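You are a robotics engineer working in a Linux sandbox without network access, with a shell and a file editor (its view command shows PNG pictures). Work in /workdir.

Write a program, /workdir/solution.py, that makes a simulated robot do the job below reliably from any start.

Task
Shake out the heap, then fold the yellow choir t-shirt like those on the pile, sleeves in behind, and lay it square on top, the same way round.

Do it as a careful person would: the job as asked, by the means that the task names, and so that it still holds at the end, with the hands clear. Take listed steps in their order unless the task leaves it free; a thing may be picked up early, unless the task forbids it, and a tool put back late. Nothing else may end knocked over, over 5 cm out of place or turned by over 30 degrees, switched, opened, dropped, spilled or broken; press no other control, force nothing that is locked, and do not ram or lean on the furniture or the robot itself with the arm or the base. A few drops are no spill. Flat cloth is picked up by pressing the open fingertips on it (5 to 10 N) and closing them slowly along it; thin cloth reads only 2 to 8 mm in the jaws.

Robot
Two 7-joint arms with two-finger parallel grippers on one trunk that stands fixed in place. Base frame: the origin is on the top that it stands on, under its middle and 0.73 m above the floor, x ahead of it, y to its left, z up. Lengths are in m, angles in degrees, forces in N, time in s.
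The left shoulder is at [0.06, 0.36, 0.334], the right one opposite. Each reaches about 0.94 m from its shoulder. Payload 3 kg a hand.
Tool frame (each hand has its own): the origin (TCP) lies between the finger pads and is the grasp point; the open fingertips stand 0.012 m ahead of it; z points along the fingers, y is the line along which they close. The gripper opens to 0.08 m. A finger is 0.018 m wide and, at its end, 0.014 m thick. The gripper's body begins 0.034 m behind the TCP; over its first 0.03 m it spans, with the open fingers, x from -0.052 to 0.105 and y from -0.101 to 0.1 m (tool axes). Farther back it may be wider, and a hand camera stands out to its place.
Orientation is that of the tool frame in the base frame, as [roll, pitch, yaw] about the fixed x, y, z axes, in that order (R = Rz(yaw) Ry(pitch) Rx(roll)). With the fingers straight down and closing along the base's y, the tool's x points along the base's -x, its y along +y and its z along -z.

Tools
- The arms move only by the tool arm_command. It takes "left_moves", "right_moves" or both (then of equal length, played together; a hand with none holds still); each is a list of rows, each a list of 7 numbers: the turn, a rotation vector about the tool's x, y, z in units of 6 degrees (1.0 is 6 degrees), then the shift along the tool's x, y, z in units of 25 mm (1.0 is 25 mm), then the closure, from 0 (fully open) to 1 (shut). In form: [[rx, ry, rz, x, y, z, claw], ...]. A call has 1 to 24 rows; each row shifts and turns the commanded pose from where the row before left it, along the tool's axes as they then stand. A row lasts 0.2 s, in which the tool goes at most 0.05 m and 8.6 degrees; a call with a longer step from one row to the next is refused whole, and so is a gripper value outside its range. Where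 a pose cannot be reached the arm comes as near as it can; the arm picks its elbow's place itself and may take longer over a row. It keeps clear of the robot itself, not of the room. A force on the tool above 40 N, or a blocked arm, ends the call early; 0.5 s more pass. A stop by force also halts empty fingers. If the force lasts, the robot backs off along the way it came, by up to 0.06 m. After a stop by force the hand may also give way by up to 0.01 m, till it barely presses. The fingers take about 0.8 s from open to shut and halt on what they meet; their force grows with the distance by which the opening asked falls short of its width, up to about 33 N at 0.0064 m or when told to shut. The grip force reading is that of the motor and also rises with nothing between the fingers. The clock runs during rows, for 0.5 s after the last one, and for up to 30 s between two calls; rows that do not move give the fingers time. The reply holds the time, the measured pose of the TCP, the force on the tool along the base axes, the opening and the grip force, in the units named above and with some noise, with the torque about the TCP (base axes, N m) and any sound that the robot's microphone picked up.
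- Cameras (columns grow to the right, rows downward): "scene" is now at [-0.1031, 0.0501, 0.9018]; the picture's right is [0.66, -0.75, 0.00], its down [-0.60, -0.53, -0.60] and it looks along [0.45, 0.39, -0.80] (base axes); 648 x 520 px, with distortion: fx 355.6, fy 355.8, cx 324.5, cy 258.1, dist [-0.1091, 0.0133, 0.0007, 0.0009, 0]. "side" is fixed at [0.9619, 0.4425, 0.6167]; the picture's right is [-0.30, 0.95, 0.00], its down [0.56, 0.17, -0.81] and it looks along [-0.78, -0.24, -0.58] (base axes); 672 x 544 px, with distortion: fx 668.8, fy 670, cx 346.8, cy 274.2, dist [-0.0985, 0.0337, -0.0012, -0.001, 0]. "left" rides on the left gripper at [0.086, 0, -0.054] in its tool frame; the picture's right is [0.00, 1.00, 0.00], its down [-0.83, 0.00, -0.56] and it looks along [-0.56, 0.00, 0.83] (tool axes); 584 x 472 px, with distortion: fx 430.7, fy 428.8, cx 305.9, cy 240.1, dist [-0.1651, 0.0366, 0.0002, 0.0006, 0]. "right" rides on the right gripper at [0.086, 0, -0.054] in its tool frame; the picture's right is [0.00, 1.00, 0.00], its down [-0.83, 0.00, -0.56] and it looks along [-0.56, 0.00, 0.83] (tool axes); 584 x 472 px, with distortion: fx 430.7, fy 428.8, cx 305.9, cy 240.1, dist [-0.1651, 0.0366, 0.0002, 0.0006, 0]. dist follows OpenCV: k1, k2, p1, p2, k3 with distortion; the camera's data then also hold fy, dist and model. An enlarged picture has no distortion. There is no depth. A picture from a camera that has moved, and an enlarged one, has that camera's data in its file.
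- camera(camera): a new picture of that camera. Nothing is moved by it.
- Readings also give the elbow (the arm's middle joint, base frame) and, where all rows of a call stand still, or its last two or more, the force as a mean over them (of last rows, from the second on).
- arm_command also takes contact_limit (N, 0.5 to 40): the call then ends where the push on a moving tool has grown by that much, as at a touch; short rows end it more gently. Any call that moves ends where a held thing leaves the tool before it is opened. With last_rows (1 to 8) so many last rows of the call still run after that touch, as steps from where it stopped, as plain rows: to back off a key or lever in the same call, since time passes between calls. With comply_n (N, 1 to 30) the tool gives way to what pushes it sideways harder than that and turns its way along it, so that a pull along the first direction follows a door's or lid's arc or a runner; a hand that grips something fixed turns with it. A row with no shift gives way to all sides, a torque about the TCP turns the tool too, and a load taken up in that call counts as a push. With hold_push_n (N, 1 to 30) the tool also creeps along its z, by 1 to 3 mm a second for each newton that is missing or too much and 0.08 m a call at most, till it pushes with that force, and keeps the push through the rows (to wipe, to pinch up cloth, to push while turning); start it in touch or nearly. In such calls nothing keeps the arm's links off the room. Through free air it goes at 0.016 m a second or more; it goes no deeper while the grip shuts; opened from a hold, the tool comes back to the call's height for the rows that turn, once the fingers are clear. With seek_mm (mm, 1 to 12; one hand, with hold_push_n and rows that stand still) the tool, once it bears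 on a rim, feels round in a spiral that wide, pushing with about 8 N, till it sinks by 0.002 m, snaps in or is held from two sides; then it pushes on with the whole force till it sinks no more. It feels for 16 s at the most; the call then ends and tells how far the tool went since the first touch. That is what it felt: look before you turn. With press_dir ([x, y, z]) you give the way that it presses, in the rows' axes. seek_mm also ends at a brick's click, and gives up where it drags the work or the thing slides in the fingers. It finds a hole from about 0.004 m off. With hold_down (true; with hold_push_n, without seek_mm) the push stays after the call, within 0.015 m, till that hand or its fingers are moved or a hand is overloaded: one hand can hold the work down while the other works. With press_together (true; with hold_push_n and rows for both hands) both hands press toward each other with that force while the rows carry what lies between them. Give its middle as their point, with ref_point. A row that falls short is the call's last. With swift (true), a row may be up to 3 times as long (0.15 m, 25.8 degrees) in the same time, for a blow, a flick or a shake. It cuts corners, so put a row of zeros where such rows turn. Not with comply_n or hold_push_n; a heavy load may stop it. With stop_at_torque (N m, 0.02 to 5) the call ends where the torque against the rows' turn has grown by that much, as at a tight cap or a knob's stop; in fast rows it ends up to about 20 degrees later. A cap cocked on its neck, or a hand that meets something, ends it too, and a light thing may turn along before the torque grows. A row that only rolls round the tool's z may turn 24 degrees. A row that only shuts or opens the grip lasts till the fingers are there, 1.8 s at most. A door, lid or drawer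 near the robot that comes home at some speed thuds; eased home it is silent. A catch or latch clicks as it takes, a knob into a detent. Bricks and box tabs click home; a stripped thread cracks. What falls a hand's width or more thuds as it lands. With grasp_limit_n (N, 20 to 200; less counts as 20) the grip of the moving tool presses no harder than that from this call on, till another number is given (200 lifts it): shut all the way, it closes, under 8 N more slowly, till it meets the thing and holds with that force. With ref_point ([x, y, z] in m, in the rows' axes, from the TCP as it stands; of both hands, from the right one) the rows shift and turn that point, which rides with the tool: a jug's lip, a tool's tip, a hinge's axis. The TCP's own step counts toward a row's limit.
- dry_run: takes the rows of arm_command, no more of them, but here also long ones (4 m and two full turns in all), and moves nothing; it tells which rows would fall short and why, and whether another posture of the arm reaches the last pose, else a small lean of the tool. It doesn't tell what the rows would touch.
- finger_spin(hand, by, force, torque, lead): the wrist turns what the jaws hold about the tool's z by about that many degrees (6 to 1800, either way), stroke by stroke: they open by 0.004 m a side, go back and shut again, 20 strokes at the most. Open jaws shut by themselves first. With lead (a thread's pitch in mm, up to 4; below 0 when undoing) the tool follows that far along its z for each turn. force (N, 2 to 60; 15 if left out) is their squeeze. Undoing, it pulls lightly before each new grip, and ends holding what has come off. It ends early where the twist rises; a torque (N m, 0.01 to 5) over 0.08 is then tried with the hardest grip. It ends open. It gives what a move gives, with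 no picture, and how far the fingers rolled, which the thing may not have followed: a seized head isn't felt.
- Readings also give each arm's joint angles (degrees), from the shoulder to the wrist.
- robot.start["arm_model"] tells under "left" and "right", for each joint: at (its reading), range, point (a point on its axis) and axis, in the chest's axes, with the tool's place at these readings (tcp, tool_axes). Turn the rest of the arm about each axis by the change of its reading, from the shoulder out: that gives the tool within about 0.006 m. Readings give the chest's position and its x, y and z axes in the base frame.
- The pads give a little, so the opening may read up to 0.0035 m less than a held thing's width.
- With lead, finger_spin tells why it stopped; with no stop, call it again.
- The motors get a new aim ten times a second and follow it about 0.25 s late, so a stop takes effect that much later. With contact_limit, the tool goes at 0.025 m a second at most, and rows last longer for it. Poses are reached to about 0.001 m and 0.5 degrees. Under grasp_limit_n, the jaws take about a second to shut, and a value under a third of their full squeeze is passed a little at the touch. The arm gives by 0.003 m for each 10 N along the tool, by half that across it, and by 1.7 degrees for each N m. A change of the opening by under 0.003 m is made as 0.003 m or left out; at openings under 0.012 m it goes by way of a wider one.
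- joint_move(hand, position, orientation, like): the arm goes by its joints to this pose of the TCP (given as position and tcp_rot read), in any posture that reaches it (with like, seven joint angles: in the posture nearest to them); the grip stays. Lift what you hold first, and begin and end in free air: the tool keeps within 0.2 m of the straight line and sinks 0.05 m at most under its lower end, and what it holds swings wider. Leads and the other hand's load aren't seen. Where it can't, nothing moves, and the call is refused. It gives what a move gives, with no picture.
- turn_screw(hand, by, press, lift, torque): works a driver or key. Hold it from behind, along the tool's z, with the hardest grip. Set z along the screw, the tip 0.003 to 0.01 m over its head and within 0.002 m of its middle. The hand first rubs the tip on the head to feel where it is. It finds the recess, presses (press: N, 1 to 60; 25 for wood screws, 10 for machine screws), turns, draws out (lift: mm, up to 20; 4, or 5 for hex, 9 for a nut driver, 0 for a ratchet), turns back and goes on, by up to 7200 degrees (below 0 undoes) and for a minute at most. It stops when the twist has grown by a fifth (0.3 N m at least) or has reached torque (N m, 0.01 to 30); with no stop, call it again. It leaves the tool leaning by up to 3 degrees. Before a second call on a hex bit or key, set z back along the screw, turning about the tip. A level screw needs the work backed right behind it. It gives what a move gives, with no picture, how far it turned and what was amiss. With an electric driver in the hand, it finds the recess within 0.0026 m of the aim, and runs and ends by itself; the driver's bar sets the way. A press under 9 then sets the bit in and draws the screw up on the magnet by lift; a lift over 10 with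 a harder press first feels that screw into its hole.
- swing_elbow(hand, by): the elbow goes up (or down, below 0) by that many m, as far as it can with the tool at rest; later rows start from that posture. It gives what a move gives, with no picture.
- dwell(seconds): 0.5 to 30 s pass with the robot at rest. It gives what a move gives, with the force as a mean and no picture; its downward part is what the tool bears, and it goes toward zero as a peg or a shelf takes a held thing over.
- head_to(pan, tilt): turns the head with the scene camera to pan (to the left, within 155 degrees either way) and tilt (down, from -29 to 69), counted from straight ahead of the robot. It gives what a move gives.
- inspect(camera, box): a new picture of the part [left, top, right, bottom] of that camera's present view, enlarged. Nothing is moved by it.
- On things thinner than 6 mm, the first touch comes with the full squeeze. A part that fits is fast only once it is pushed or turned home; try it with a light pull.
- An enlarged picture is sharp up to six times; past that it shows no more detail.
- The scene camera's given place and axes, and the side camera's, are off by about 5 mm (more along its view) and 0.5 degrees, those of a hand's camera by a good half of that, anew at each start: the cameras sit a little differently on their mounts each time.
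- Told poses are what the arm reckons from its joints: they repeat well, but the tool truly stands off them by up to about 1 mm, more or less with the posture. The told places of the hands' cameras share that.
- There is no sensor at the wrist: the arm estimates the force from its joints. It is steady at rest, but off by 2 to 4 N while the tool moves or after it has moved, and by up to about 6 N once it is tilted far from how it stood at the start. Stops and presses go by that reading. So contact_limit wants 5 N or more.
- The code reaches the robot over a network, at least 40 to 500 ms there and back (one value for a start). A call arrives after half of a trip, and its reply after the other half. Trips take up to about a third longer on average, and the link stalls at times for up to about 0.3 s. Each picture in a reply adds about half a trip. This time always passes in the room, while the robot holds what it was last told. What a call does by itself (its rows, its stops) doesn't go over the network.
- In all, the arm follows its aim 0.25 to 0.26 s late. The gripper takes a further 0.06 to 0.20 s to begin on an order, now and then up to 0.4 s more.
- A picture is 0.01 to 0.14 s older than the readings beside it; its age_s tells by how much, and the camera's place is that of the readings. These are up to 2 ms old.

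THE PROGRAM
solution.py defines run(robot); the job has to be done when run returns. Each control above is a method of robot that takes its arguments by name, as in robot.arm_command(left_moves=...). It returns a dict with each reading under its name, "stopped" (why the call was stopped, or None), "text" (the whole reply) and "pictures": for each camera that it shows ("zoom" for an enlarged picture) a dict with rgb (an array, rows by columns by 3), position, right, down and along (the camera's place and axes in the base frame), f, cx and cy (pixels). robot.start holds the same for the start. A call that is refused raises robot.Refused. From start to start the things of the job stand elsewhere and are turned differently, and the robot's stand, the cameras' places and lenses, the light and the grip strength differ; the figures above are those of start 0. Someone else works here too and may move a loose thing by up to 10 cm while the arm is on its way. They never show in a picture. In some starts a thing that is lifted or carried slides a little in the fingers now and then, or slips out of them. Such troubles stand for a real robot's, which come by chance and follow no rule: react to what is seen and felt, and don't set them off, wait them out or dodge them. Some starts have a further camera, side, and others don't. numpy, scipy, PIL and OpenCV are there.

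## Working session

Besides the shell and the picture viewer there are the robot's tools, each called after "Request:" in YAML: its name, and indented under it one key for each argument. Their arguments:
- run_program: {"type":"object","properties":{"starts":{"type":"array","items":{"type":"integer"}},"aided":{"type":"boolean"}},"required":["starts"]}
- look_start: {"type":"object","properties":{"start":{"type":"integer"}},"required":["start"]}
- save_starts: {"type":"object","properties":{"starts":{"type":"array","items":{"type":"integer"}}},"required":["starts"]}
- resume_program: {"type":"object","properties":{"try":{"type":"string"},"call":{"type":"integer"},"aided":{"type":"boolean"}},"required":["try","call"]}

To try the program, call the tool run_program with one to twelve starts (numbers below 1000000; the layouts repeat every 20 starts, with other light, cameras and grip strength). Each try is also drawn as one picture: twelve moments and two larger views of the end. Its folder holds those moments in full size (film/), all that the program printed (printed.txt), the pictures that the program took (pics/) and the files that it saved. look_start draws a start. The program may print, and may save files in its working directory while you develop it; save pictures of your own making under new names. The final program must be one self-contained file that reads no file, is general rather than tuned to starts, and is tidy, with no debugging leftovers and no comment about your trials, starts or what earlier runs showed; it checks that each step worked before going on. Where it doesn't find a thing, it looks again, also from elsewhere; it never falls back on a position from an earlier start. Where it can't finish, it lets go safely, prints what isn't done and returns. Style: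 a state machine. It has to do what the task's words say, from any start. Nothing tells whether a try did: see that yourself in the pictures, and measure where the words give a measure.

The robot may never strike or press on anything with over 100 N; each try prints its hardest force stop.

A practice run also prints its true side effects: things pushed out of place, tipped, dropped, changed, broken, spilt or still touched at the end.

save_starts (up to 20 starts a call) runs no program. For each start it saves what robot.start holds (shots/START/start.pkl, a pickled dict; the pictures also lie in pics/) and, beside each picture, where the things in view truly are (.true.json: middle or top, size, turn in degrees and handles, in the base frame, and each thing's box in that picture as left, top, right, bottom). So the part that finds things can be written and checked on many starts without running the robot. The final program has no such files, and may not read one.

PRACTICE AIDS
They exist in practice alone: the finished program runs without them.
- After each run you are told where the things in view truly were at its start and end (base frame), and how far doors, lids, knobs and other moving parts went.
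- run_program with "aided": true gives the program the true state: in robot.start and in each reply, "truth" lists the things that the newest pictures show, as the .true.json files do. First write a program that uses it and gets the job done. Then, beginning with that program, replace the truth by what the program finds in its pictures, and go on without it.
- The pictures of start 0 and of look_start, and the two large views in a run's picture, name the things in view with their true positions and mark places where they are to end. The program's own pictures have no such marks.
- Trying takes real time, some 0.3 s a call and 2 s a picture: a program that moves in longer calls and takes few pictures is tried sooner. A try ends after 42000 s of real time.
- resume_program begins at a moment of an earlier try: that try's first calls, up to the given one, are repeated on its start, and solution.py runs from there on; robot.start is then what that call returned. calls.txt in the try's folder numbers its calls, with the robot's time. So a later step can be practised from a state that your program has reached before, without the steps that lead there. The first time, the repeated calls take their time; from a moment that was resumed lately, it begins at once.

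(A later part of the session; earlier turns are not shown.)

```bash
cd /workdir; ls; ls dev; wc -l dev/sol.py; sed -n 1,420p dev/sol.py
```

```text
dev
pics
runs
shots
solution.py
start0
build.sh
cloth.py
collide.py
draw.py
e1.py
e2.py
e3.py
e4.py
e5.py
e6.py
elb.py
free.py
heaps
jit.py
kbot.py
keval.py
kin.py
kintest.py
lg.py
lib0.py
lib1.py
m_scene0.png
m_scene1.png
m_side0.png
m_side1.png
matplotlib_free.py
mock.py
mock0.py
mrun.py
render.py
replay.py
sheet.py
sol.py
survey2.py
v.png
v2.png
vis.py
wrap.py
1027 dev/sol.py
"""Shake out a heaped t-shirt, fold it like those on the pile and lay it square on top.

The lowest point of a hanging shirt is one of its corners. The hands pass the shirt from corner to
corner and shake it until they hold a shoulder and a hem corner, and lay it out flat, print up. They
fold the lower half under the upper one, take it up along one side fold, so that this side hangs
behind, and lay it on the pile in an S, which puts the other side behind too.

Places on a shirt are (u, v): u across from its middle line, v along it from the top of the collar.
"""

from typing import NamedTuple

import cv2
import numpy as np
from scipy.ndimage import binary_fill_holes
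from scipy.spatial.transform import Rotation

LEFT, RIGHT = HANDS = ("left", "right")
SHOULDER_OF = {LEFT: np.array([0.06, 0.36]), RIGHT: np.array([0.06, -0.36])}
YAW_MIDDLE = {LEFT: -90.0, RIGHT: 90.0}
REST_TWIST = {LEFT: -15.0, RIGHT: -25.0}  # an upper arm twists the other way as it swings inward
UPPER_ARM, FOREARM = 0.3266, 0.3928
FINGERS_DOWN = Rotation.from_euler("y", 180, degrees=True)
FULL_GAP = 0.08
LAYER = 0.0019  # gap of the jaws for each pinched layer
TOUCH_Z = 0.013  # the open fingertips press on flat cloth
HOVER_Z = 0.11
ARM_STIFFNESS = 3300.0
TIME_LIMIT = 900.0

CELL = 0.002
WORK_HEAD = (0, 56)
WORK_BOX = [225, 195, 540, 447]
WORK_AREA = ((0.06, -0.58), (0.62, 0.20))
WHOLE_TABLE = ((0.0, -0.60), (0.64, 0.88))

PILE_TOP = 0.048
PILE_HALF = np.array([0.0945, 0.1145])
HEM_V = 0.415
SIDE_U = 0.157
FOLD_U = 0.075
SHOULDER_HOLD = np.array([0.128, 0.053])
HEM_HOLD = np.array([0.146, 0.403])


class Trouble(Exception):
    """A step did not work out."""


# ---------------------------------------------------------------- geometry


def norm(vector):
    return np.linalg.norm(vector, axis=-1)


def unit(vector):
    return np.asarray(vector, float) / max(norm(vector), 1e-9)


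def heading(vector):
    return float(np.degrees(np.arctan2(vector[1], vector[0])))


def wrapped(angle, middle=0.0, period=360.0):
    return (angle - middle + period / 2) % period - period / 2 + middle


class Frame:
    """A place and direction on the table; `along` runs from a shirt's collar to its hem."""

    def __init__(self, origin, angle):
        self.origin = np.array(origin[:2], float)
        self.angle = wrapped(float(angle))
        self.along = np.array([np.cos(np.radians(angle)), np.sin(np.radians(angle))])
        self.across = np.array([-self.along[1], self.along[0]])
        self.axes = np.array([self.across, self.along])

    def at(self, places):
        return self.origin + np.asarray(places) @ self.axes

    def local(self, points):
        return (np.asarray(points)[..., :2] - self.origin) @ self.axes.T


class Outline:
    """A symmetric shape, given by its half: points on its rim with their normals, and within it."""

    def __init__(self, half, firm_width=1.0):
        half = np.array(half)
        self.ring = np.vstack([half, half[-2::-1] * [-1, 1]])
        rim, normals = [], []
        for start, end in zip(self.ring, self.ring[1:]):
            count = max(1, round(norm(end - start) / 0.01))
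            rim += [start + (end - start) * (k + 0.5) / count for k in range(count)]
            normals += [unit(end - start)[::-1] * [1, -1]] * count
        firm = np.abs(np.array(rim)[:, 0]) < firm_width
        self.rim, self.normals = np.array(rim)[firm], np.array(normals)[firm]
        self.middle = (self.ring.min(0) + self.ring.max(0)) / 2
        grid = self.middle + np.mgrid[-12:13, -12:13].reshape(2, -1).T * 0.025
        self.inside = grid[self.depth(grid) > 0]

    def depth(self, places):
        """How far the places lie within the shape."""
        ring = self.ring.astype(np.float32)
        return np.array([cv2.pointPolygonTest(ring, tuple(map(float, p)), True) for p in places])


COLLAR = [(0, 0.016), (0.03, 0.011), (0.051, 0)]
SLEEVE = [(0.247, 0.11), (0.203, 0.194), (0.160, 0.178)]
SHIRT = Outline([*COLLAR, (0.135, 0.045), *SLEEVE, (0.155, HEM_V), (0, HEM_V)])
HALVED = Outline([*COLLAR, (0.092, 0.022), (0.155, 0.045), (0.155, 0.22), (0, 0.22)], 0.11)
FOLDED = Outline([(0, -0.103), (0.03, -0.105), (0.05, -0.112), (0.065, -0.095), (0.089, -0.084),
                  (0.089, 0.1), (0.08, 0.109), (0, 0.109)])


# ---------------------------------------------------------------- seeing


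def project(picture, points):
    """Columns and rows at which a picture shows the points; -1 where it cannot."""
    offset = np.float32(points - np.asarray(picture["position"]))
    x, y, depth = (offset @ np.float32(picture[axis]) for axis in ("right", "down", "along"))
    x, y = x / np.maximum(depth, 0.01), y / np.maximum(depth, 0.01)
    r2 = x * x + y * y
    if picture.get("dist") is not None:
        k1, k2, p1, p2, k3 = picture["dist"]
        radial = 1 + r2 * (k1 + r2 * (k2 + r2 * k3))
        x, y = (x * radial + 2 * p1 * x * y + p2 * (r2 + 2 * x * x),
                y * radial + 2 * p2 * x * y + p1 * (r2 + 2 * y * y))
    columns = picture["f"] * x + picture["cx"]
    rows = picture.get("fy", picture["f"]) * y + picture["cy"]
    return [np.float32(np.where((depth > 0.01) & (r2 < 2.2), v, -1)) for v in (columns, rows)]


def classify(picture, points):
    """Which of the points look like yellow cloth and green table, and how red they are."""
    image = cv2.GaussianBlur(picture["rgb"].astype(np.float32), (0, 0), 0.8)
    r, g, b = cv2.split(cv2.remap(image, *project(picture, points), cv2.INTER_LINEAR))
    warm = (g - b) / (r + g + b + 2)
    yellow = (warm > 0.18) & (r > 0.95 * g) & (g > 0.66 * r) & (r > 20)
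    green = (g > 1.08 * r + 1) & (g > 1.08 * b) & (g > 12)
    return yellow, green, (r + 12) / (g + 12) * (r > 60)


def morph(mask, operation, size):
    kernel = cv2.getStructuringElement(cv2.MORPH_ELLIPSE, (size, size))
    return cv2.morphologyEx(mask.astype(np.uint8), operation, kernel) > 0


def pieces(mask, least):
    """The connected parts of a mask with at least that area, largest first."""
    _, labels, stats, _ = cv2.connectedComponentsWithStats(mask.astype(np.uint8))
    areas = stats[1:, cv2.CC_STAT_AREA] * CELL ** 2
    return [labels == k + 1 for k in np.argsort(-areas) if areas[k] >= least]


class View:
    """A picture laid onto a level plane: where it shows cloth, bare table and red print."""

    def __init__(self, picture, area, height=0.003, shift=(0.0, 0.0)):
        self.corner, self.height = np.array(area[0]), height
        size = np.round((area[1] - self.corner) / CELL).astype(int) + 1
        self.points = self.corner + CELL * np.moveaxis(np.indices(size), 0, -1)
        cloth, self.bare, redness = classify(
            picture, np.dstack([self.points - shift, np.full(size, height)]))
        cloth = morph(cloth, cv2.MORPH_OPEN, 3)
        self.cloth = binary_fill_holes(morph(cloth, cv2.MORPH_CLOSE, 7)) & ~self.bare
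        usual = np.percentile(redness[cloth], 70) if cloth.any() else np.inf
        self.red = (redness > 1.13 * usual) & morph(self.cloth, cv2.MORPH_ERODE, 7)

    def leave_out(self, pile, margin):
        covered = (np.abs(pile.local(self.points)) < PILE_HALF + margin).all(-1)
        self.cloth, self.bare, self.red = (m & ~covered for m in (self.cloth, self.bare, self.red))

    def keep_largest(self):
        """Keeps the largest piece of cloth alone and tells whether there is one."""
        found = pieces(self.cloth, 0.002)
        self.cloth = found[0] if found else np.zeros_like(self.cloth)
        self.red &= self.cloth
        return bool(found)

    @property
    def area(self):
        return self.cloth.sum() * CELL ** 2

    @property
    def sign(self):
        return np.float32(self.cloth) - np.float32(self.bare)

    def read(self, layer, points):
        index = np.round((np.asarray(points) - self.corner) / CELL).astype(int)
        return layer[tuple(np.moveaxis(index.clip(0, np.array(layer.shape) - 1), -1, 0))]

    def edge(self, point, outward, span=0.03):
        """Where the cloth ends on the line through a point; the point itself if it does not."""
        line = point + np.outer(np.arange(-span, span, CELL / 2), outward)
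        on = np.flatnonzero(self.read(self.cloth, line))
        return line[on[-1]] if len(on) and on[-1] < len(line) - 1 else point

    def tip(self, outward, near=None, radius=0.05):
        """The cloth's outermost point in a direction, and the way from there into the cloth."""
        cloth = self.points[self.cloth]
        among = cloth if near is None else cloth[norm(cloth - near) < radius]
        if len(among) < 20:
            raise Trouble("there is no corner to take")
        reach = among @ outward
        tip = among[reach > reach.max() - 0.003].mean(0)
        tip = among[np.argmin(norm(among - tip))]
        return tip, unit(cloth[norm(cloth - tip) < 0.05].mean(0) - tip)

    def match(self, outline, frame, band=0.009):
        """For each point of the rim: 1 where the cloth ends there, about 0 where it does not."""
        inner, outer = (self.read(self.sign, frame.at(outline.rim + side * band * outline.normals))
                        for side in (-1, 1))
        return (inner - outer) / 2

    def fit(self, outline, middle, angle, turn, slide):
        """The frame in which an outline best covers the cloth and follows its edges."""
        pad = int((slide + 0.42) / CELL)
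        sign = np.pad(self.sign, pad)
        cover = np.pad(np.float32(self.cloth), pad).ravel()
        strides = np.array([sign.shape[1], 1])

        def index(offsets):
            return np.round(offsets / CELL).astype(np.int32) @ strides

        def search(field, band, middle, angles, shifts, thin):
            rim, normals = outline.rim[::thin] - outline.middle, outline.normals[::thin]
            starts = index(middle + shifts - self.corner + pad * CELL)[:, None]
            best = []
            for angle in angles:
                axes = Frame((0, 0), angle).axes
                inner, outer = (field.take(starts + index((rim + side * band * normals) @ axes),
                                           mode="clip").sum(1) for side in (-1, 1))
                covered = cover.take(starts + index((outline.inside - outline.middle) @ axes),
                                     mode="clip").sum(1)
                score = (inner - outer) * 0.005 * thin + covered * 0.005
                best.append((score.max(), angle, middle + shifts[score.argmax()]))
            return best

        def grid(step, count):
            return np.mgrid[-count:count + 1, -count:count + 1].reshape(2, -1).T * step

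        coarse, medium, fine = (cv2.GaussianBlur(sign, (0, 0), s).ravel() for s in (3, 2, 1.2))
        rough = search(coarse, 0.014, np.asarray(middle), angle + np.arange(-turn, turn + 1, 5),
                       grid(0.012, round(slide / 0.012)), 2)
        polished = []
        for _, angle, middle in sorted(rough, key=lambda entry: -entry[0])[:8]:
            for field, band, turns, step in ((medium, 0.008, 1.5, 0.004), (fine, 0.005, 0.5, 0.002)):
                score, angle, middle = max(
                    search(field, band, middle, angle + turns * np.arange(-2, 3), grid(step, 2), 1),
                    key=lambda entry: entry[0])
            polished.append((score, angle, middle))
        _, angle, middle = max(polished, key=lambda entry: entry[0])
        return Frame(Frame(middle, angle).at(-outline.middle), angle)

    def offset_to(self, close_up, span=0.034):
        """The shift that lays this view onto a close-up, and the share in which they then agree."""
        steps = round(span / CELL)
        size = np.array(close_up.cloth.shape) + 2 * steps
        around = close_up.corner + CELL * (np.moveaxis(np.indices(size), 0, -1) - steps)
        wide, near = self.read(self.sign, around), close_up.sign
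        agree = cv2.matchTemplate(wide, near, cv2.TM_CCORR)
        known = cv2.matchTemplate(np.abs(wide), np.abs(near), cv2.TM_CCORR)
        if known[steps, steps] < 0.2 * near.size:
            return np.zeros(2), 1.0
        share = 0.5 + 0.5 * agree / np.maximum(known, 1)
        shifts = CELL * (steps - np.moveaxis(np.indices(share.shape), 0, -1))
        best = np.unravel_index(np.argmax(share - 0.8 * norm(shifts)), share.shape)
        return shifts[best], float(share[best])


def find_pile(view, middle, angle, turn, slide):
    """The pile's frame, from its middle, and the share of its rim that is seen there."""
    view.bare = ~view.cloth
    pile = view.fit(FOLDED, middle, angle, turn, slide)
    return pile, float(view.match(FOLDED, pile).mean())


def print_place(view, frame, half):
    """Where the red print lies within a box about the frame's origin, or None."""
    red = frame.local(view.points[view.red])
    red = red[(np.abs(red) < half).all(1)]
    return red.mean(0) if len(red) >= 15 else None


# ---------------------------------------------------------------- moving


class Pace(NamedTuple):
    step: float
    turn: float


SLOW, STEADY, BRISK, SWIFT = Pace(0.026, 6), Pace(0.046, 8), Pace(0.075, 14), Pace(0.11, 22)


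class Spot(NamedTuple):
    """A hand's pose: `lean` is the way and angle by which its wrist leans from upright."""
    point: np.ndarray
    yaw: float
    lean: np.ndarray
    gap: float


def to(place=None, z=None, **changes):
    """The changes that make a hand's next Spot."""
    if place is not None:
        changes["point"] = np.array([place[0], place[1], z], float)
    if "lean" in changes:
        changes["lean"] = np.array(changes["lean"], float)
    return changes


def bow(hand, point):
    """The lean that keeps the wrist clear of its own shoulder, and adds reach far from it."""
    out = point[:2] - SHOULDER_OF[hand]
    stretch = np.hypot(norm(out), 1.1 * max(point[2] - 0.1, 0))
    near = np.interp(norm(out), [0.12, 0.19, 0.31], [45, 30, 0])
    return unit(out) * (near - np.interp(stretch, [0.76, 0.95], [0, 40]))


def levelled(hand, place, yaw, lean=(0.0, 0.0)):
    """The lean with which both fingertips meet the table together."""
    closing = Frame((0, 0), yaw).across
    return lean - closing * ((lean + bow(hand, np.r_[place, 0])) @ closing)


def rotations(hand, spots):
    leans = np.array([s.lean + bow(hand, s.point) for s in spots])
    tilts = Rotation.from_rotvec(np.radians(leans) @ [[0, 1, 0], [-1, 0, 0]])
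    return tilts * Rotation.from_euler("z", [[s.yaw] for s in spots], degrees=True) * FINGERS_DOWN


def posture(hand, spot, twist):
    """Joint angles that about reach a spot, with the elbow over the arm."""
    out = spot.point[:2] - SHOULDER_OF[hand]
    lean = np.radians((spot.lean + bow(hand, spot.point)) @ unit(out))
    wrist = (norm(out) + 0.21 * np.sin(lean) - 0.088 * np.cos(lean),
             spot.point[2] + 0.21 * np.cos(lean) + 0.088 * np.sin(lean) - 0.334)
    span = min(norm(wrist), 0.71)
    at_shoulder, at_wrist = (np.degrees(np.arccos((span ** 2 + a ** 2 - b ** 2) / (2 * a * span)))
                             for a, b in ((UPPER_ARM, FOREARM), (FOREARM, UPPER_ARM)))
    shoulder, elbow = 75.4 - heading(wrist) - at_shoulder, 26.8 + at_shoulder + at_wrist
    side = 1 if hand == RIGHT else -1
    return [side * heading(out) - twist, shoulder, twist, elbow, 0.0,
            180 - shoulder - elbow - np.degrees(lean), side * (heading(out) - spot.yaw)]


def rows_through(hand, spots):
    """The rows of arm_command that lead from the first spot through the others."""
    turned = rotations(hand, spots)
    back = turned[:-1].inv()
    shifts = back.apply(np.diff([s.point for s in spots], axis=0))
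    claws = np.clip([1 - s.gap / FULL_GAP for s in spots[1:]], 0, 1)
    return np.c_[np.degrees((back * turned[1:]).as_rotvec()) / 6, shifts / 0.025, claws]


def between(start, goal, count):
    return [Spot(*(a + (b - a) * k / count for a, b in zip(start, goal))) for k in range(count + 1)]


class Arms:
    """Both arms, moved through Spots; raises Trouble where they stop, fall short or lose cloth."""

    def __init__(self, robot):
        self.robot = robot
        self.reading = robot.start
        self.spot = {hand: self.measured(hand, self.gap(hand)) for hand in HANDS}
        self.holding = {hand for hand in HANDS if 0.4 * LAYER < self.gap(hand) < 0.015}
        for hand in self.holding:
            self.spot[hand] = self.spot[hand]._replace(gap=0.0)

    def gap(self, hand):
        return self.reading[f"{hand}_finger_gap"]

    def push(self, hand):
        return self.reading[f"{hand}_contact_force"][2]

    def point(self, hand):
        return self.spot[hand].point

    def measured(self, hand, gap):
        point = np.array(self.reading[f"{hand}_position"], float)
        turned = Rotation.from_euler("xyz", self.reading[f"{hand}_tcp_rot"], degrees=True)
        up = turned.apply([0, 0, -1])
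        lean = unit(up[:2]) * np.degrees(np.arccos(np.clip(up[2], -1, 1)))
        upright = Rotation.from_rotvec(np.radians([lean[1], -lean[0], 0])) * turned
        yaw = wrapped(heading(upright.apply([-1, 0, 0])), YAW_MIDDLE[hand])
        return Spot(point, yaw, lean - bow(hand, point), gap)

    def play(self, paths, **options):
        """Plays one row for each spot of the paths, which are equally long."""
        for first in range(0, len(next(iter(paths.values()))), 24):
            part = {hand: path[first:first + 24] for hand, path in paths.items()}
            moves = {f"{hand}_moves": rows_through(hand, [self.spot[hand], *path]).tolist()
                     for hand, path in part.items()}
            self.reading = self.robot.arm_command(**moves, **options)
            stopped, short = self.reading["stopped"], "out of reach" in self.reading["text"]
            for hand, path in part.items():
                self.spot[hand] = self.measured(hand, path[-1].gap) if stopped or short else path[-1]
            lost = {hand for hand in self.holding if self.gap(hand) < 0.4 * LAYER}
            self.holding -= lost
            if lost:
                raise Trouble("the shirt slipped out of the fingers")
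            if stopped and "contact_limit" not in options:
                raise Trouble(stopped)
            if any(norm(self.point(hand) - path[-1].point) > 0.012 and not stopped
                   for hand, path in part.items()):
                raise Trouble("an arm fell short")

    def move(self, pace=STEADY, left=(), right=(), **options):
        """Leads the hands through their waypoints, which they reach in step."""
        ways = {hand: list(way) for hand, way in zip(HANDS, (left, right)) if way}
        paths = {hand: [self.spot[hand]] for hand in ways}
        for k in range(max(map(len, ways.values()))):
            goals = {hand: paths[hand][-1]._replace(**(way[k] if k < len(way) else {}))
                     for hand, way in ways.items()}
            count = 1
```

```bash
cd /workdir; sed -n 420,820p dev/sol.py
```

```text
            count = 1
            while True:
                legs = {hand: between(paths[hand][-1], goals[hand], count) for hand in ways}
                rows = np.vstack([rows_through(hand, leg) for hand, leg in legs.items()])
                excess = max(norm(rows[:, :3]).max() * 6 / pace.turn,
                             norm(rows[:, 3:6]).max() * 0.025 / pace.step)
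                if excess <= 1:
                    break
                count = max(count + 1, int(count * excess))
            for hand, leg in legs.items():
                paths[hand] += leg[1:]
        if pace.step > STEADY.step:
            options["swift"] = True
        self.play({hand: path[1:] for hand, path in paths.items()}, **options)

    def jiggle(self, gaps):
        """Sets each hand's gaps row by row; a slight rocking keeps the rows at their pace."""
        paths = {}
        for hand, steps in gaps.items():
            spot = self.spot[hand]
            rock = np.r_[Frame((0, 0), spot.yaw).along, 0] * 0.0012
            paths[hand] = [spot._replace(point=spot.point + rock * ((k + 1) % 2), gap=gap)
                           for k, gap in enumerate(steps)]
        self.play(paths)

    def shake(self, times):
        dips = [0.09, 0.09, 0, 0] * times
        self.play({hand: [self.spot[hand]._replace(point=self.point(hand) - [0, 0, dip])
                          for dip in dips] for hand in self.holding}, swift=True)

    def let_go(self, hands, gap=0.035):
        self.holding -= set(hands)
        self.jiggle({hand: [max(gap, self.spot[hand].gap)] * 2 for hand in hands})

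    def transfer(self, hand, changes, twist=0.0):
        """Takes an empty hand somewhere by its joints, which keeps its elbow off the furniture."""
        goal = self.spot[hand]._replace(**changes)
        try:
            self.reading = self.robot.joint_move(
                hand=hand, position=goal.point.tolist(), like=posture(hand, goal, twist),
                orientation=rotations(hand, [goal])[0].as_euler("xyz", degrees=True).tolist())
            self.spot[hand] = self.measured(hand, goal.gap)
        except self.robot.Refused:
            pass
        if norm(self.point(hand) - goal.point) > 0.01:
            self.move(**{hand: [changes]})

    def untwist(self, hand):
        if abs(self.reading[f"{hand}_joint angles"][2]) > 35:
            self.transfer(hand, {})

    def park(self, hands=HANDS):
        """Takes empty hands up and out of the way."""
        rest = {LEFT: to((0.44, 0.27), 0.28, yaw=-90, lean=(0, 0)),
                RIGHT: to((0.42, -0.55), 0.25, yaw=90, lean=(0, 0))}
        hands = [hand for hand in hands if norm(self.point(hand) - rest[hand]["point"]) > 0.02]
        low = {hand: [to(self.point(hand), 0.17, lean=(0, 0))] for hand in hands
               if self.point(hand)[2] < 0.145}
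        if low:
            self.move(BRISK, **low)
        for hand in hands:
            self.transfer(hand, rest[hand], REST_TWIST[hand])


# ---------------------------------------------------------------- the job


class Pinch(NamedTuple):
    """Where and how to pinch; `inward` is the way to move on after a miss."""
    place: np.ndarray
    yaw: float
    inward: np.ndarray
    gap: float = 0.034
    layers: int = 1
    lean: tuple = (0.0, 0.0)


def closing_along(direction, near):
    return wrapped(heading(direction) - 90, near, 180)


def corner_pinch(hand, tip, inward):
    """Near the shoulder the wrist has to lean outward, so the fingers close across that way."""
    out = tip - SHOULDER_OF[hand]
    if norm(out) < 0.29:
        return Pinch(tip + 0.013 * inward, heading(out), inward)
    return Pinch(tip + 0.009 * inward, closing_along(inward, 0.75 * YAW_MIDDLE[hand]), inward)


class Job:
    """The state machine: each state is a method that returns the next one, or None at the end."""

    def __init__(self, robot):
        self.robot = robot
        self.arms = Arms(robot)
        self.head = None
        self.shift = np.zeros(2)  # the scene camera's error on the table
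        self.view = None
        self.pile = None
        self.table_edge = None
        self.shirt = None
        self.holds = {}  # (u, v) of each hand's hold
        self.print_up = False
        self.sleeves_behind = False  # no sleeve can have come to lie on the print
        self.relays = 0
        self.done = False

    def run(self):
        state, deadline = self.survey, self.arms.reading["time_s"] + TIME_LIMIT
        troubles = 0
        while state and self.arms.reading["time_s"] < deadline and troubles < 25:
            try:
                state = self.step(state)
            except (Trouble, self.robot.Refused) as trouble:
                print(f"{state.__name__}: {trouble}")
                state, troubles = self.recover, troubles + 1
        if not self.done:
            self.give_up()

    def step(self, state):
        return state()

    # ---- looking

    def picture(self, camera):
        return self.robot.camera(camera=camera)["pictures"][camera]

    def turn_head(self, pan, tilt):
        if self.head != (pan, tilt):
            self.robot.head_to(pan=pan, tilt=tilt)
            self.head = (pan, tilt)

    def look(self, height=0.003):
        """Views the work area; tells whether the shirt is in it."""
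        self.turn_head(*WORK_HEAD)
        picture = self.robot.inspect(camera="scene", box=WORK_BOX)["pictures"]["zoom"]
        self.view = View(picture, WORK_AREA, height, self.shift)
        columns = self.view.bare.any(0)
        ends = self.view.points[-1 - self.view.bare[::-1].argmax(0), 0, 0][columns]
        if len(ends) > 100:
            self.table_edge = float(np.percentile(ends, 80))
        self.view.leave_out(self.pile, (0.018, 0.04))
        return self.view.keep_largest()

    def search_views(self):
        """Pictures of the whole table from ever other places."""
        for pan, place in ((40, (0.42, 0.62)), (40, (0.52, 0.0)), (0, (0.44, 0.3)), (-40, None)):
            if place:
                self.arms.transfer(LEFT, to(place, 0.33, yaw=-45, lean=(0, 0)))
            self.turn_head(pan, 54)
            yield self.picture("scene")

    def close_up(self, hand, place, half, height=0.003):
        return View(self.picture(hand), (place - half, place + half), height)

    def look_at_pile(self, height):
        """Views the pile from above with the left hand's camera."""
        over = self.pile.origin + (0.04, -0.05)
        self.arms.transfer(LEFT, to(over, 0.30, yaw=-90, lean=(0, -28)))
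        return self.close_up(LEFT, self.pile.origin, 0.26, height)

    def flat_frame(self):
        """Where the shirt is laid out: between the robot, the pile and the table's edge."""
        corners = self.pile.at(PILE_HALF * [(-1, -1), (-1, 1)])
        top = min(0.03, corners[:, 1].min() - 0.045)
        return Frame((self.table_edge - 0.212 - 0.21 * top, top), -78)

    def on_table(self, place, inward):
        """The place, moved inward until it is clear of the table's edge."""
        over = place[0] - (self.table_edge - 0.018)
        return place + inward * max(over, 0) / max(-inward[0], 0.5)

    # ---- pinching

    def pinch(self, **pinches):
        """Takes up flat cloth with one hand or both; a hand that misses tries again wider."""
        arms = self.arms
        arms.move(SWIFT, **{hand: [to(p.place, max(arms.point(hand)[2], HOVER_Z) * 0.3 + 0.7 * HOVER_Z,
                                      yaw=p.yaw, lean=p.lean, gap=p.gap), to(p.place, HOVER_Z)]
                            for hand, p in pinches.items()})
        for hand in pinches:
            arms.untwist(hand)
        pinches = self.aimed(pinches)
        for _ in range(3):
            self.press_and_close(pinches)
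            arms.holding |= {hand for hand, p in pinches.items()
                             if arms.gap(hand) > (p.layers - 0.6) * LAYER}
            pinches = {hand: p._replace(place=p.place + 0.006 * p.inward,
                                        gap=min(p.gap + 0.014, 0.07))
                       for hand, p in pinches.items() if hand not in arms.holding}
            if not pinches:
                return
            arms.move(**{hand: [to(arms.point(hand), 0.028), to(gap=p.gap), to(p.place, 0.04)]
                         for hand, p in pinches.items()})
        raise Trouble("the fingers found no hold")

    def aimed(self, pinches):
        """The pinches, corrected by what the hands' cameras see below them."""
        shifts = {}
        for hand, p in pinches.items():
            close_up = self.close_up(hand, p.place, 0.064, self.view.height)
            shifts[hand], agreement = self.view.offset_to(close_up)
            if agreement < 0.75:
                raise Trouble("the shirt is no longer where it was seen")
        self.shift += np.mean(list(shifts.values()), 0)
        return {hand: p._replace(place=p.place + shifts[hand]) for hand, p in pinches.items()}

    def press_and_close(self, pinches):
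        arms = self.arms
        free = {hand: arms.push(hand) for hand in pinches}
        ways = {}
        for hand, p in pinches.items():
            lean = levelled(hand, p.place, p.yaw, p.lean)
            tilt = norm(lean + bow(hand, np.r_[p.place, 0]))
            z = TOUCH_Z + 0.007 * np.sin(np.radians(tilt)) + 0.0007 * (p.layers - 1)
            ways[hand] = [to(p.place, 0.034, gap=p.gap, lean=lean), to(p.place, z + 0.005),
                          to(p.place, z)]
        arms.move(**ways)
        rows = int(np.ceil(max(p.gap for p in pinches.values()) / 0.009))
        paths = {}
        for hand, p in pinches.items():
            spot = arms.spot[hand]
            ease = np.clip((arms.push(hand) - free[hand] - 8) / ARM_STIFFNESS, 0, 0.008)
            rock = Frame((0, 0), p.yaw).along * 0.0012
            paths[hand] = [spot._replace(point=spot.point + np.r_[rock * (k % 2), ease],
                                         gap=p.gap * max(1 - k / rows, 0))
                           for k in range(1, rows + 3)]
            paths[hand] += [spot._replace(point=spot.point + [0, 0, 0.025], gap=0.0)]
        arms.play(paths)

    # ---- states

    def survey(self):
        """Finds the pile and which way round it lies."""
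        for picture in self.first_views():
            view = View(picture, WHOLE_TABLE, PILE_TOP - 0.006)
            fits = [find_pile(view, view.points[piece].mean(0), 0, 180, 0.06)
                    for piece in pieces(view.cloth, 0.015)[:2]]
            pile, seen = max(fits, key=lambda fit: fit[1], default=(None, 0))
            notes = print_place(view, pile, PILE_HALF) if seen > 0.55 else None
            if notes is not None:
                self.pile = pile if notes[1] > 0 else Frame(pile.origin, pile.angle + 180)
                self.view = View(picture, WHOLE_TABLE, 0.03)
                self.view.leave_out(self.pile, (0.025, 0.025))
                return self.take_heap if self.view.keep_largest() else self.search
        print("Not done: no pile of folded shirts was found.")
        return None

    def first_views(self):
        if "scene" in self.robot.start["pictures"]:
            yield self.robot.start["pictures"]["scene"]
        self.arms.park()
        yield from self.search_views()

    def search(self):
        """Looks all over the table for the shirt; where there is none, it lies on the pile."""
        self.arms.park()
        for picture in self.search_views():
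            self.view = View(picture, WHOLE_TABLE, 0.02)
            self.view.leave_out(self.pile, (0.025, 0.025))
            if self.view.keep_largest():
                return self.take_heap
        return self.check

    def take_heap(self):
        """The left hand takes the heap by its top, or a flat heap by what it feels."""
        arms = self.arms
        place = self.view.points[self.view.cloth].mean(0)
        arms.park([RIGHT])
        self.turn_head(*WORK_HEAD)
        for _ in range(3):
            yaw = wrapped(heading(place - SHOULDER_OF[LEFT]) - 60)
            arms.move(SWIFT, left=[to(place, 0.21, yaw=yaw, gap=0.056,
                                      lean=25 * Frame((0, 0), yaw).along)])
            view = self.close_up(LEFT, place, 0.24, 0.03)
            view.leave_out(self.pile, (0.025, 0.025))
            if not view.keep_largest():
                return self.search
            depth = cv2.distanceTransform(view.cloth.astype(np.uint8), cv2.DIST_L2, 3)
            place, earlier = view.points[np.unravel_index(depth.argmax(), depth.shape)], place
            if norm(place - earlier) < 0.06:
                break
        arms.move(BRISK, left=[to(place, 0.12, lean=levelled(LEFT, place, yaw))])
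        for z in (0.056, TOUCH_Z) if view.area < 0.04 else (TOUCH_Z,):
            if self.grab(place, z):
                arms.move(BRISK, left=[to(place, 0.36)])
                return self.hang
        raise Trouble("the heap was missed")

    def grab(self, place, z):
        """Sinks the open left hand to a height, or till it meets something, and shuts it."""
        arms = self.arms
        arms.move(left=[to(place, max(z, 0.056), gap=0.056)])
        if z < 0.056:
            arms.move(left=[to(place, z - 0.002)], contact_limit=8)
        arms.jiggle({LEFT: np.r_[np.linspace(0.045, 0, 5), 0]})
        arms.move(left=[to(place, arms.point(LEFT)[2] + 0.04)])
        if arms.gap(LEFT) > 0.4 * LAYER:
            arms.holding.add(LEFT)
        return LEFT in arms.holding

    def hang(self):
        """Shakes the shirt from one hand and draws it onto the table, its lowest corner trailing."""
        arms = self.arms
        hand, = arms.holding
        self.sleeves_behind = False
        self.turn_head(*WORK_HEAD)
        top = np.array([0.41, -0.05, 0.60])
        arms.move(BRISK, **{hand: [to(top, top[2], yaw=YAW_MIDDLE[hand], lean=(0, 0))]})
        arms.shake(2)
        length = self.hanging_length(top)
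        if hand == RIGHT and length > 0.38:
            arms.move(right=[to(top, length + 0.02), to((top[0], -0.09 - length), 0.12)])
            return self.take_second_corner
        run = min(0.27, length - 0.04)
        end = top[:2] - (0, run + 0.02)
        arms.move(**{hand: [to(top, length + 0.02), to(end, length - run), to(end, 0.07)]})
        arms.let_go([hand])
        arms.park([hand])
        if not self.look():
            return self.search
        self.pinch(right=corner_pinch(RIGHT, *self.view.tip(np.array([0, 1.0]))))
        return self.hang

    def hanging_length(self, top):
        drops, sides = np.meshgrid(np.arange(0, 0.54, CELL), np.arange(-0.16, 0.12, CELL),
                                   indexing="ij")
        cloth, _, _ = classify(self.picture("scene"), top + np.dstack([0 * drops, sides, -drops]))
        found = pieces(morph(cloth, cv2.MORPH_CLOSE, 9), 0.003)
        return float(np.clip(drops[found[0]].max(), 0.2, 0.5)) if found else 0.35

    def take_second_corner(self):
        if not self.look():
            raise Trouble("the trailing shirt is not to be seen")
        self.pinch(left=corner_pinch(LEFT, *self.view.tip(np.array([0, 1.0]))))
        return self.spread

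    def spread(self):
        """Shakes the shirt between two opposite corners and draws it in over the table's edge."""
        arms = self.arms
        half = min(norm(arms.point(LEFT) - arms.point(RIGHT)) + 0.015, 0.47) / 2
        edge, middle = self.table_edge, -0.18

        def both(*way):
            return {hand: [to((x, middle + side * width), z, yaw=YAW_MIDDLE[hand], lean=(0, 0))
                           for x, z, width in way] for hand, side in zip(HANDS, (1, -1))}

        arms.move(BRISK, **both((0.5, 0.42, half - 0.02), (edge + 0.055, 0.42, half)))
        arms.shake(1)
        way = both((edge + 0.075, 0.13, half), (edge - 0.095, 0.09, half))
        arms.move(left=way[LEFT] + [to((0.22, middle + half - 0.07), 0.06)],
                  right=way[RIGHT] + [to((0.36, middle - half - 0.04), 0.07)])
        arms.let_go([LEFT])
        arms.park([LEFT])
        return self.take_shoulder

    def take_shoulder(self):
        """If the right hand holds a hem corner, the left one takes the shoulder of the same side."""
        arms = self.arms
        if not self.look():
            raise Trouble("the spread shirt is not to be seen")
        self.fit_shirt()
        held = self.shirt.local(arms.point(RIGHT))
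        if norm(held - HEM_HOLD) > 0.075 or self.seen(0.04, 0.22, -0.01, 0.1) < 0.55:
            arms.let_go([RIGHT])
            return self.take_hem
        pinch = self.shoulder_pinch()
        span = norm(np.r_[pinch.place, TOUCH_Z] - arms.point(RIGHT))
        self.holds = {LEFT: SHOULDER_HOLD,
                      RIGHT: np.array([HEM_HOLD[0], SHOULDER_HOLD[1] + min(span, 0.36)])}
        self.pinch(left=pinch)
        self.relays = 0
        return self.lay

    def fit_shirt(self):
        view = self.view
        self.shirt = view.fit(SHIRT, view.points[view.cloth].mean(0), 0, 180, 0.12)
        chest = Frame(self.shirt.at((0, 0.14)), self.shirt.angle)
        self.print_up = print_place(view, chest, (0.08, 0.06)) is not None

    def seen(self, u0, u1, v0, v1, outline=SHIRT, band=0.009):
        """How well the cloth's edge follows a stretch of the outline."""
        u, v = outline.rim.T
        stretch = (u >= u0) & (u <= u1) & (v >= v0) & (v <= v1)
        return float(self.view.match(outline, self.shirt, band)[stretch].mean())

    def shoulder_pinch(self):
        shirt = self.shirt
        outward = unit(np.array([0.47, -0.88]) @ shirt.axes)
        place = self.view.edge(shirt.at(SHOULDER_HOLD), outward) - 0.01 * outward
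        return Pinch(self.on_table(place, -shirt.across), closing_along(shirt.across, -90), -outward)

    def take_hem(self):
        """The right hand takes what is most like a hem corner."""
        view, shirt = self.view, self.shirt
        cloth = view.points[view.cloth]
        options = []
        for side in (-1, 1):
            corner = shirt.at((side * 0.155, HEM_V))
            outward = unit(np.array([side, 1]) @ shirt.axes)
            nearest = cloth[np.argmin(norm(cloth - corner))]
```

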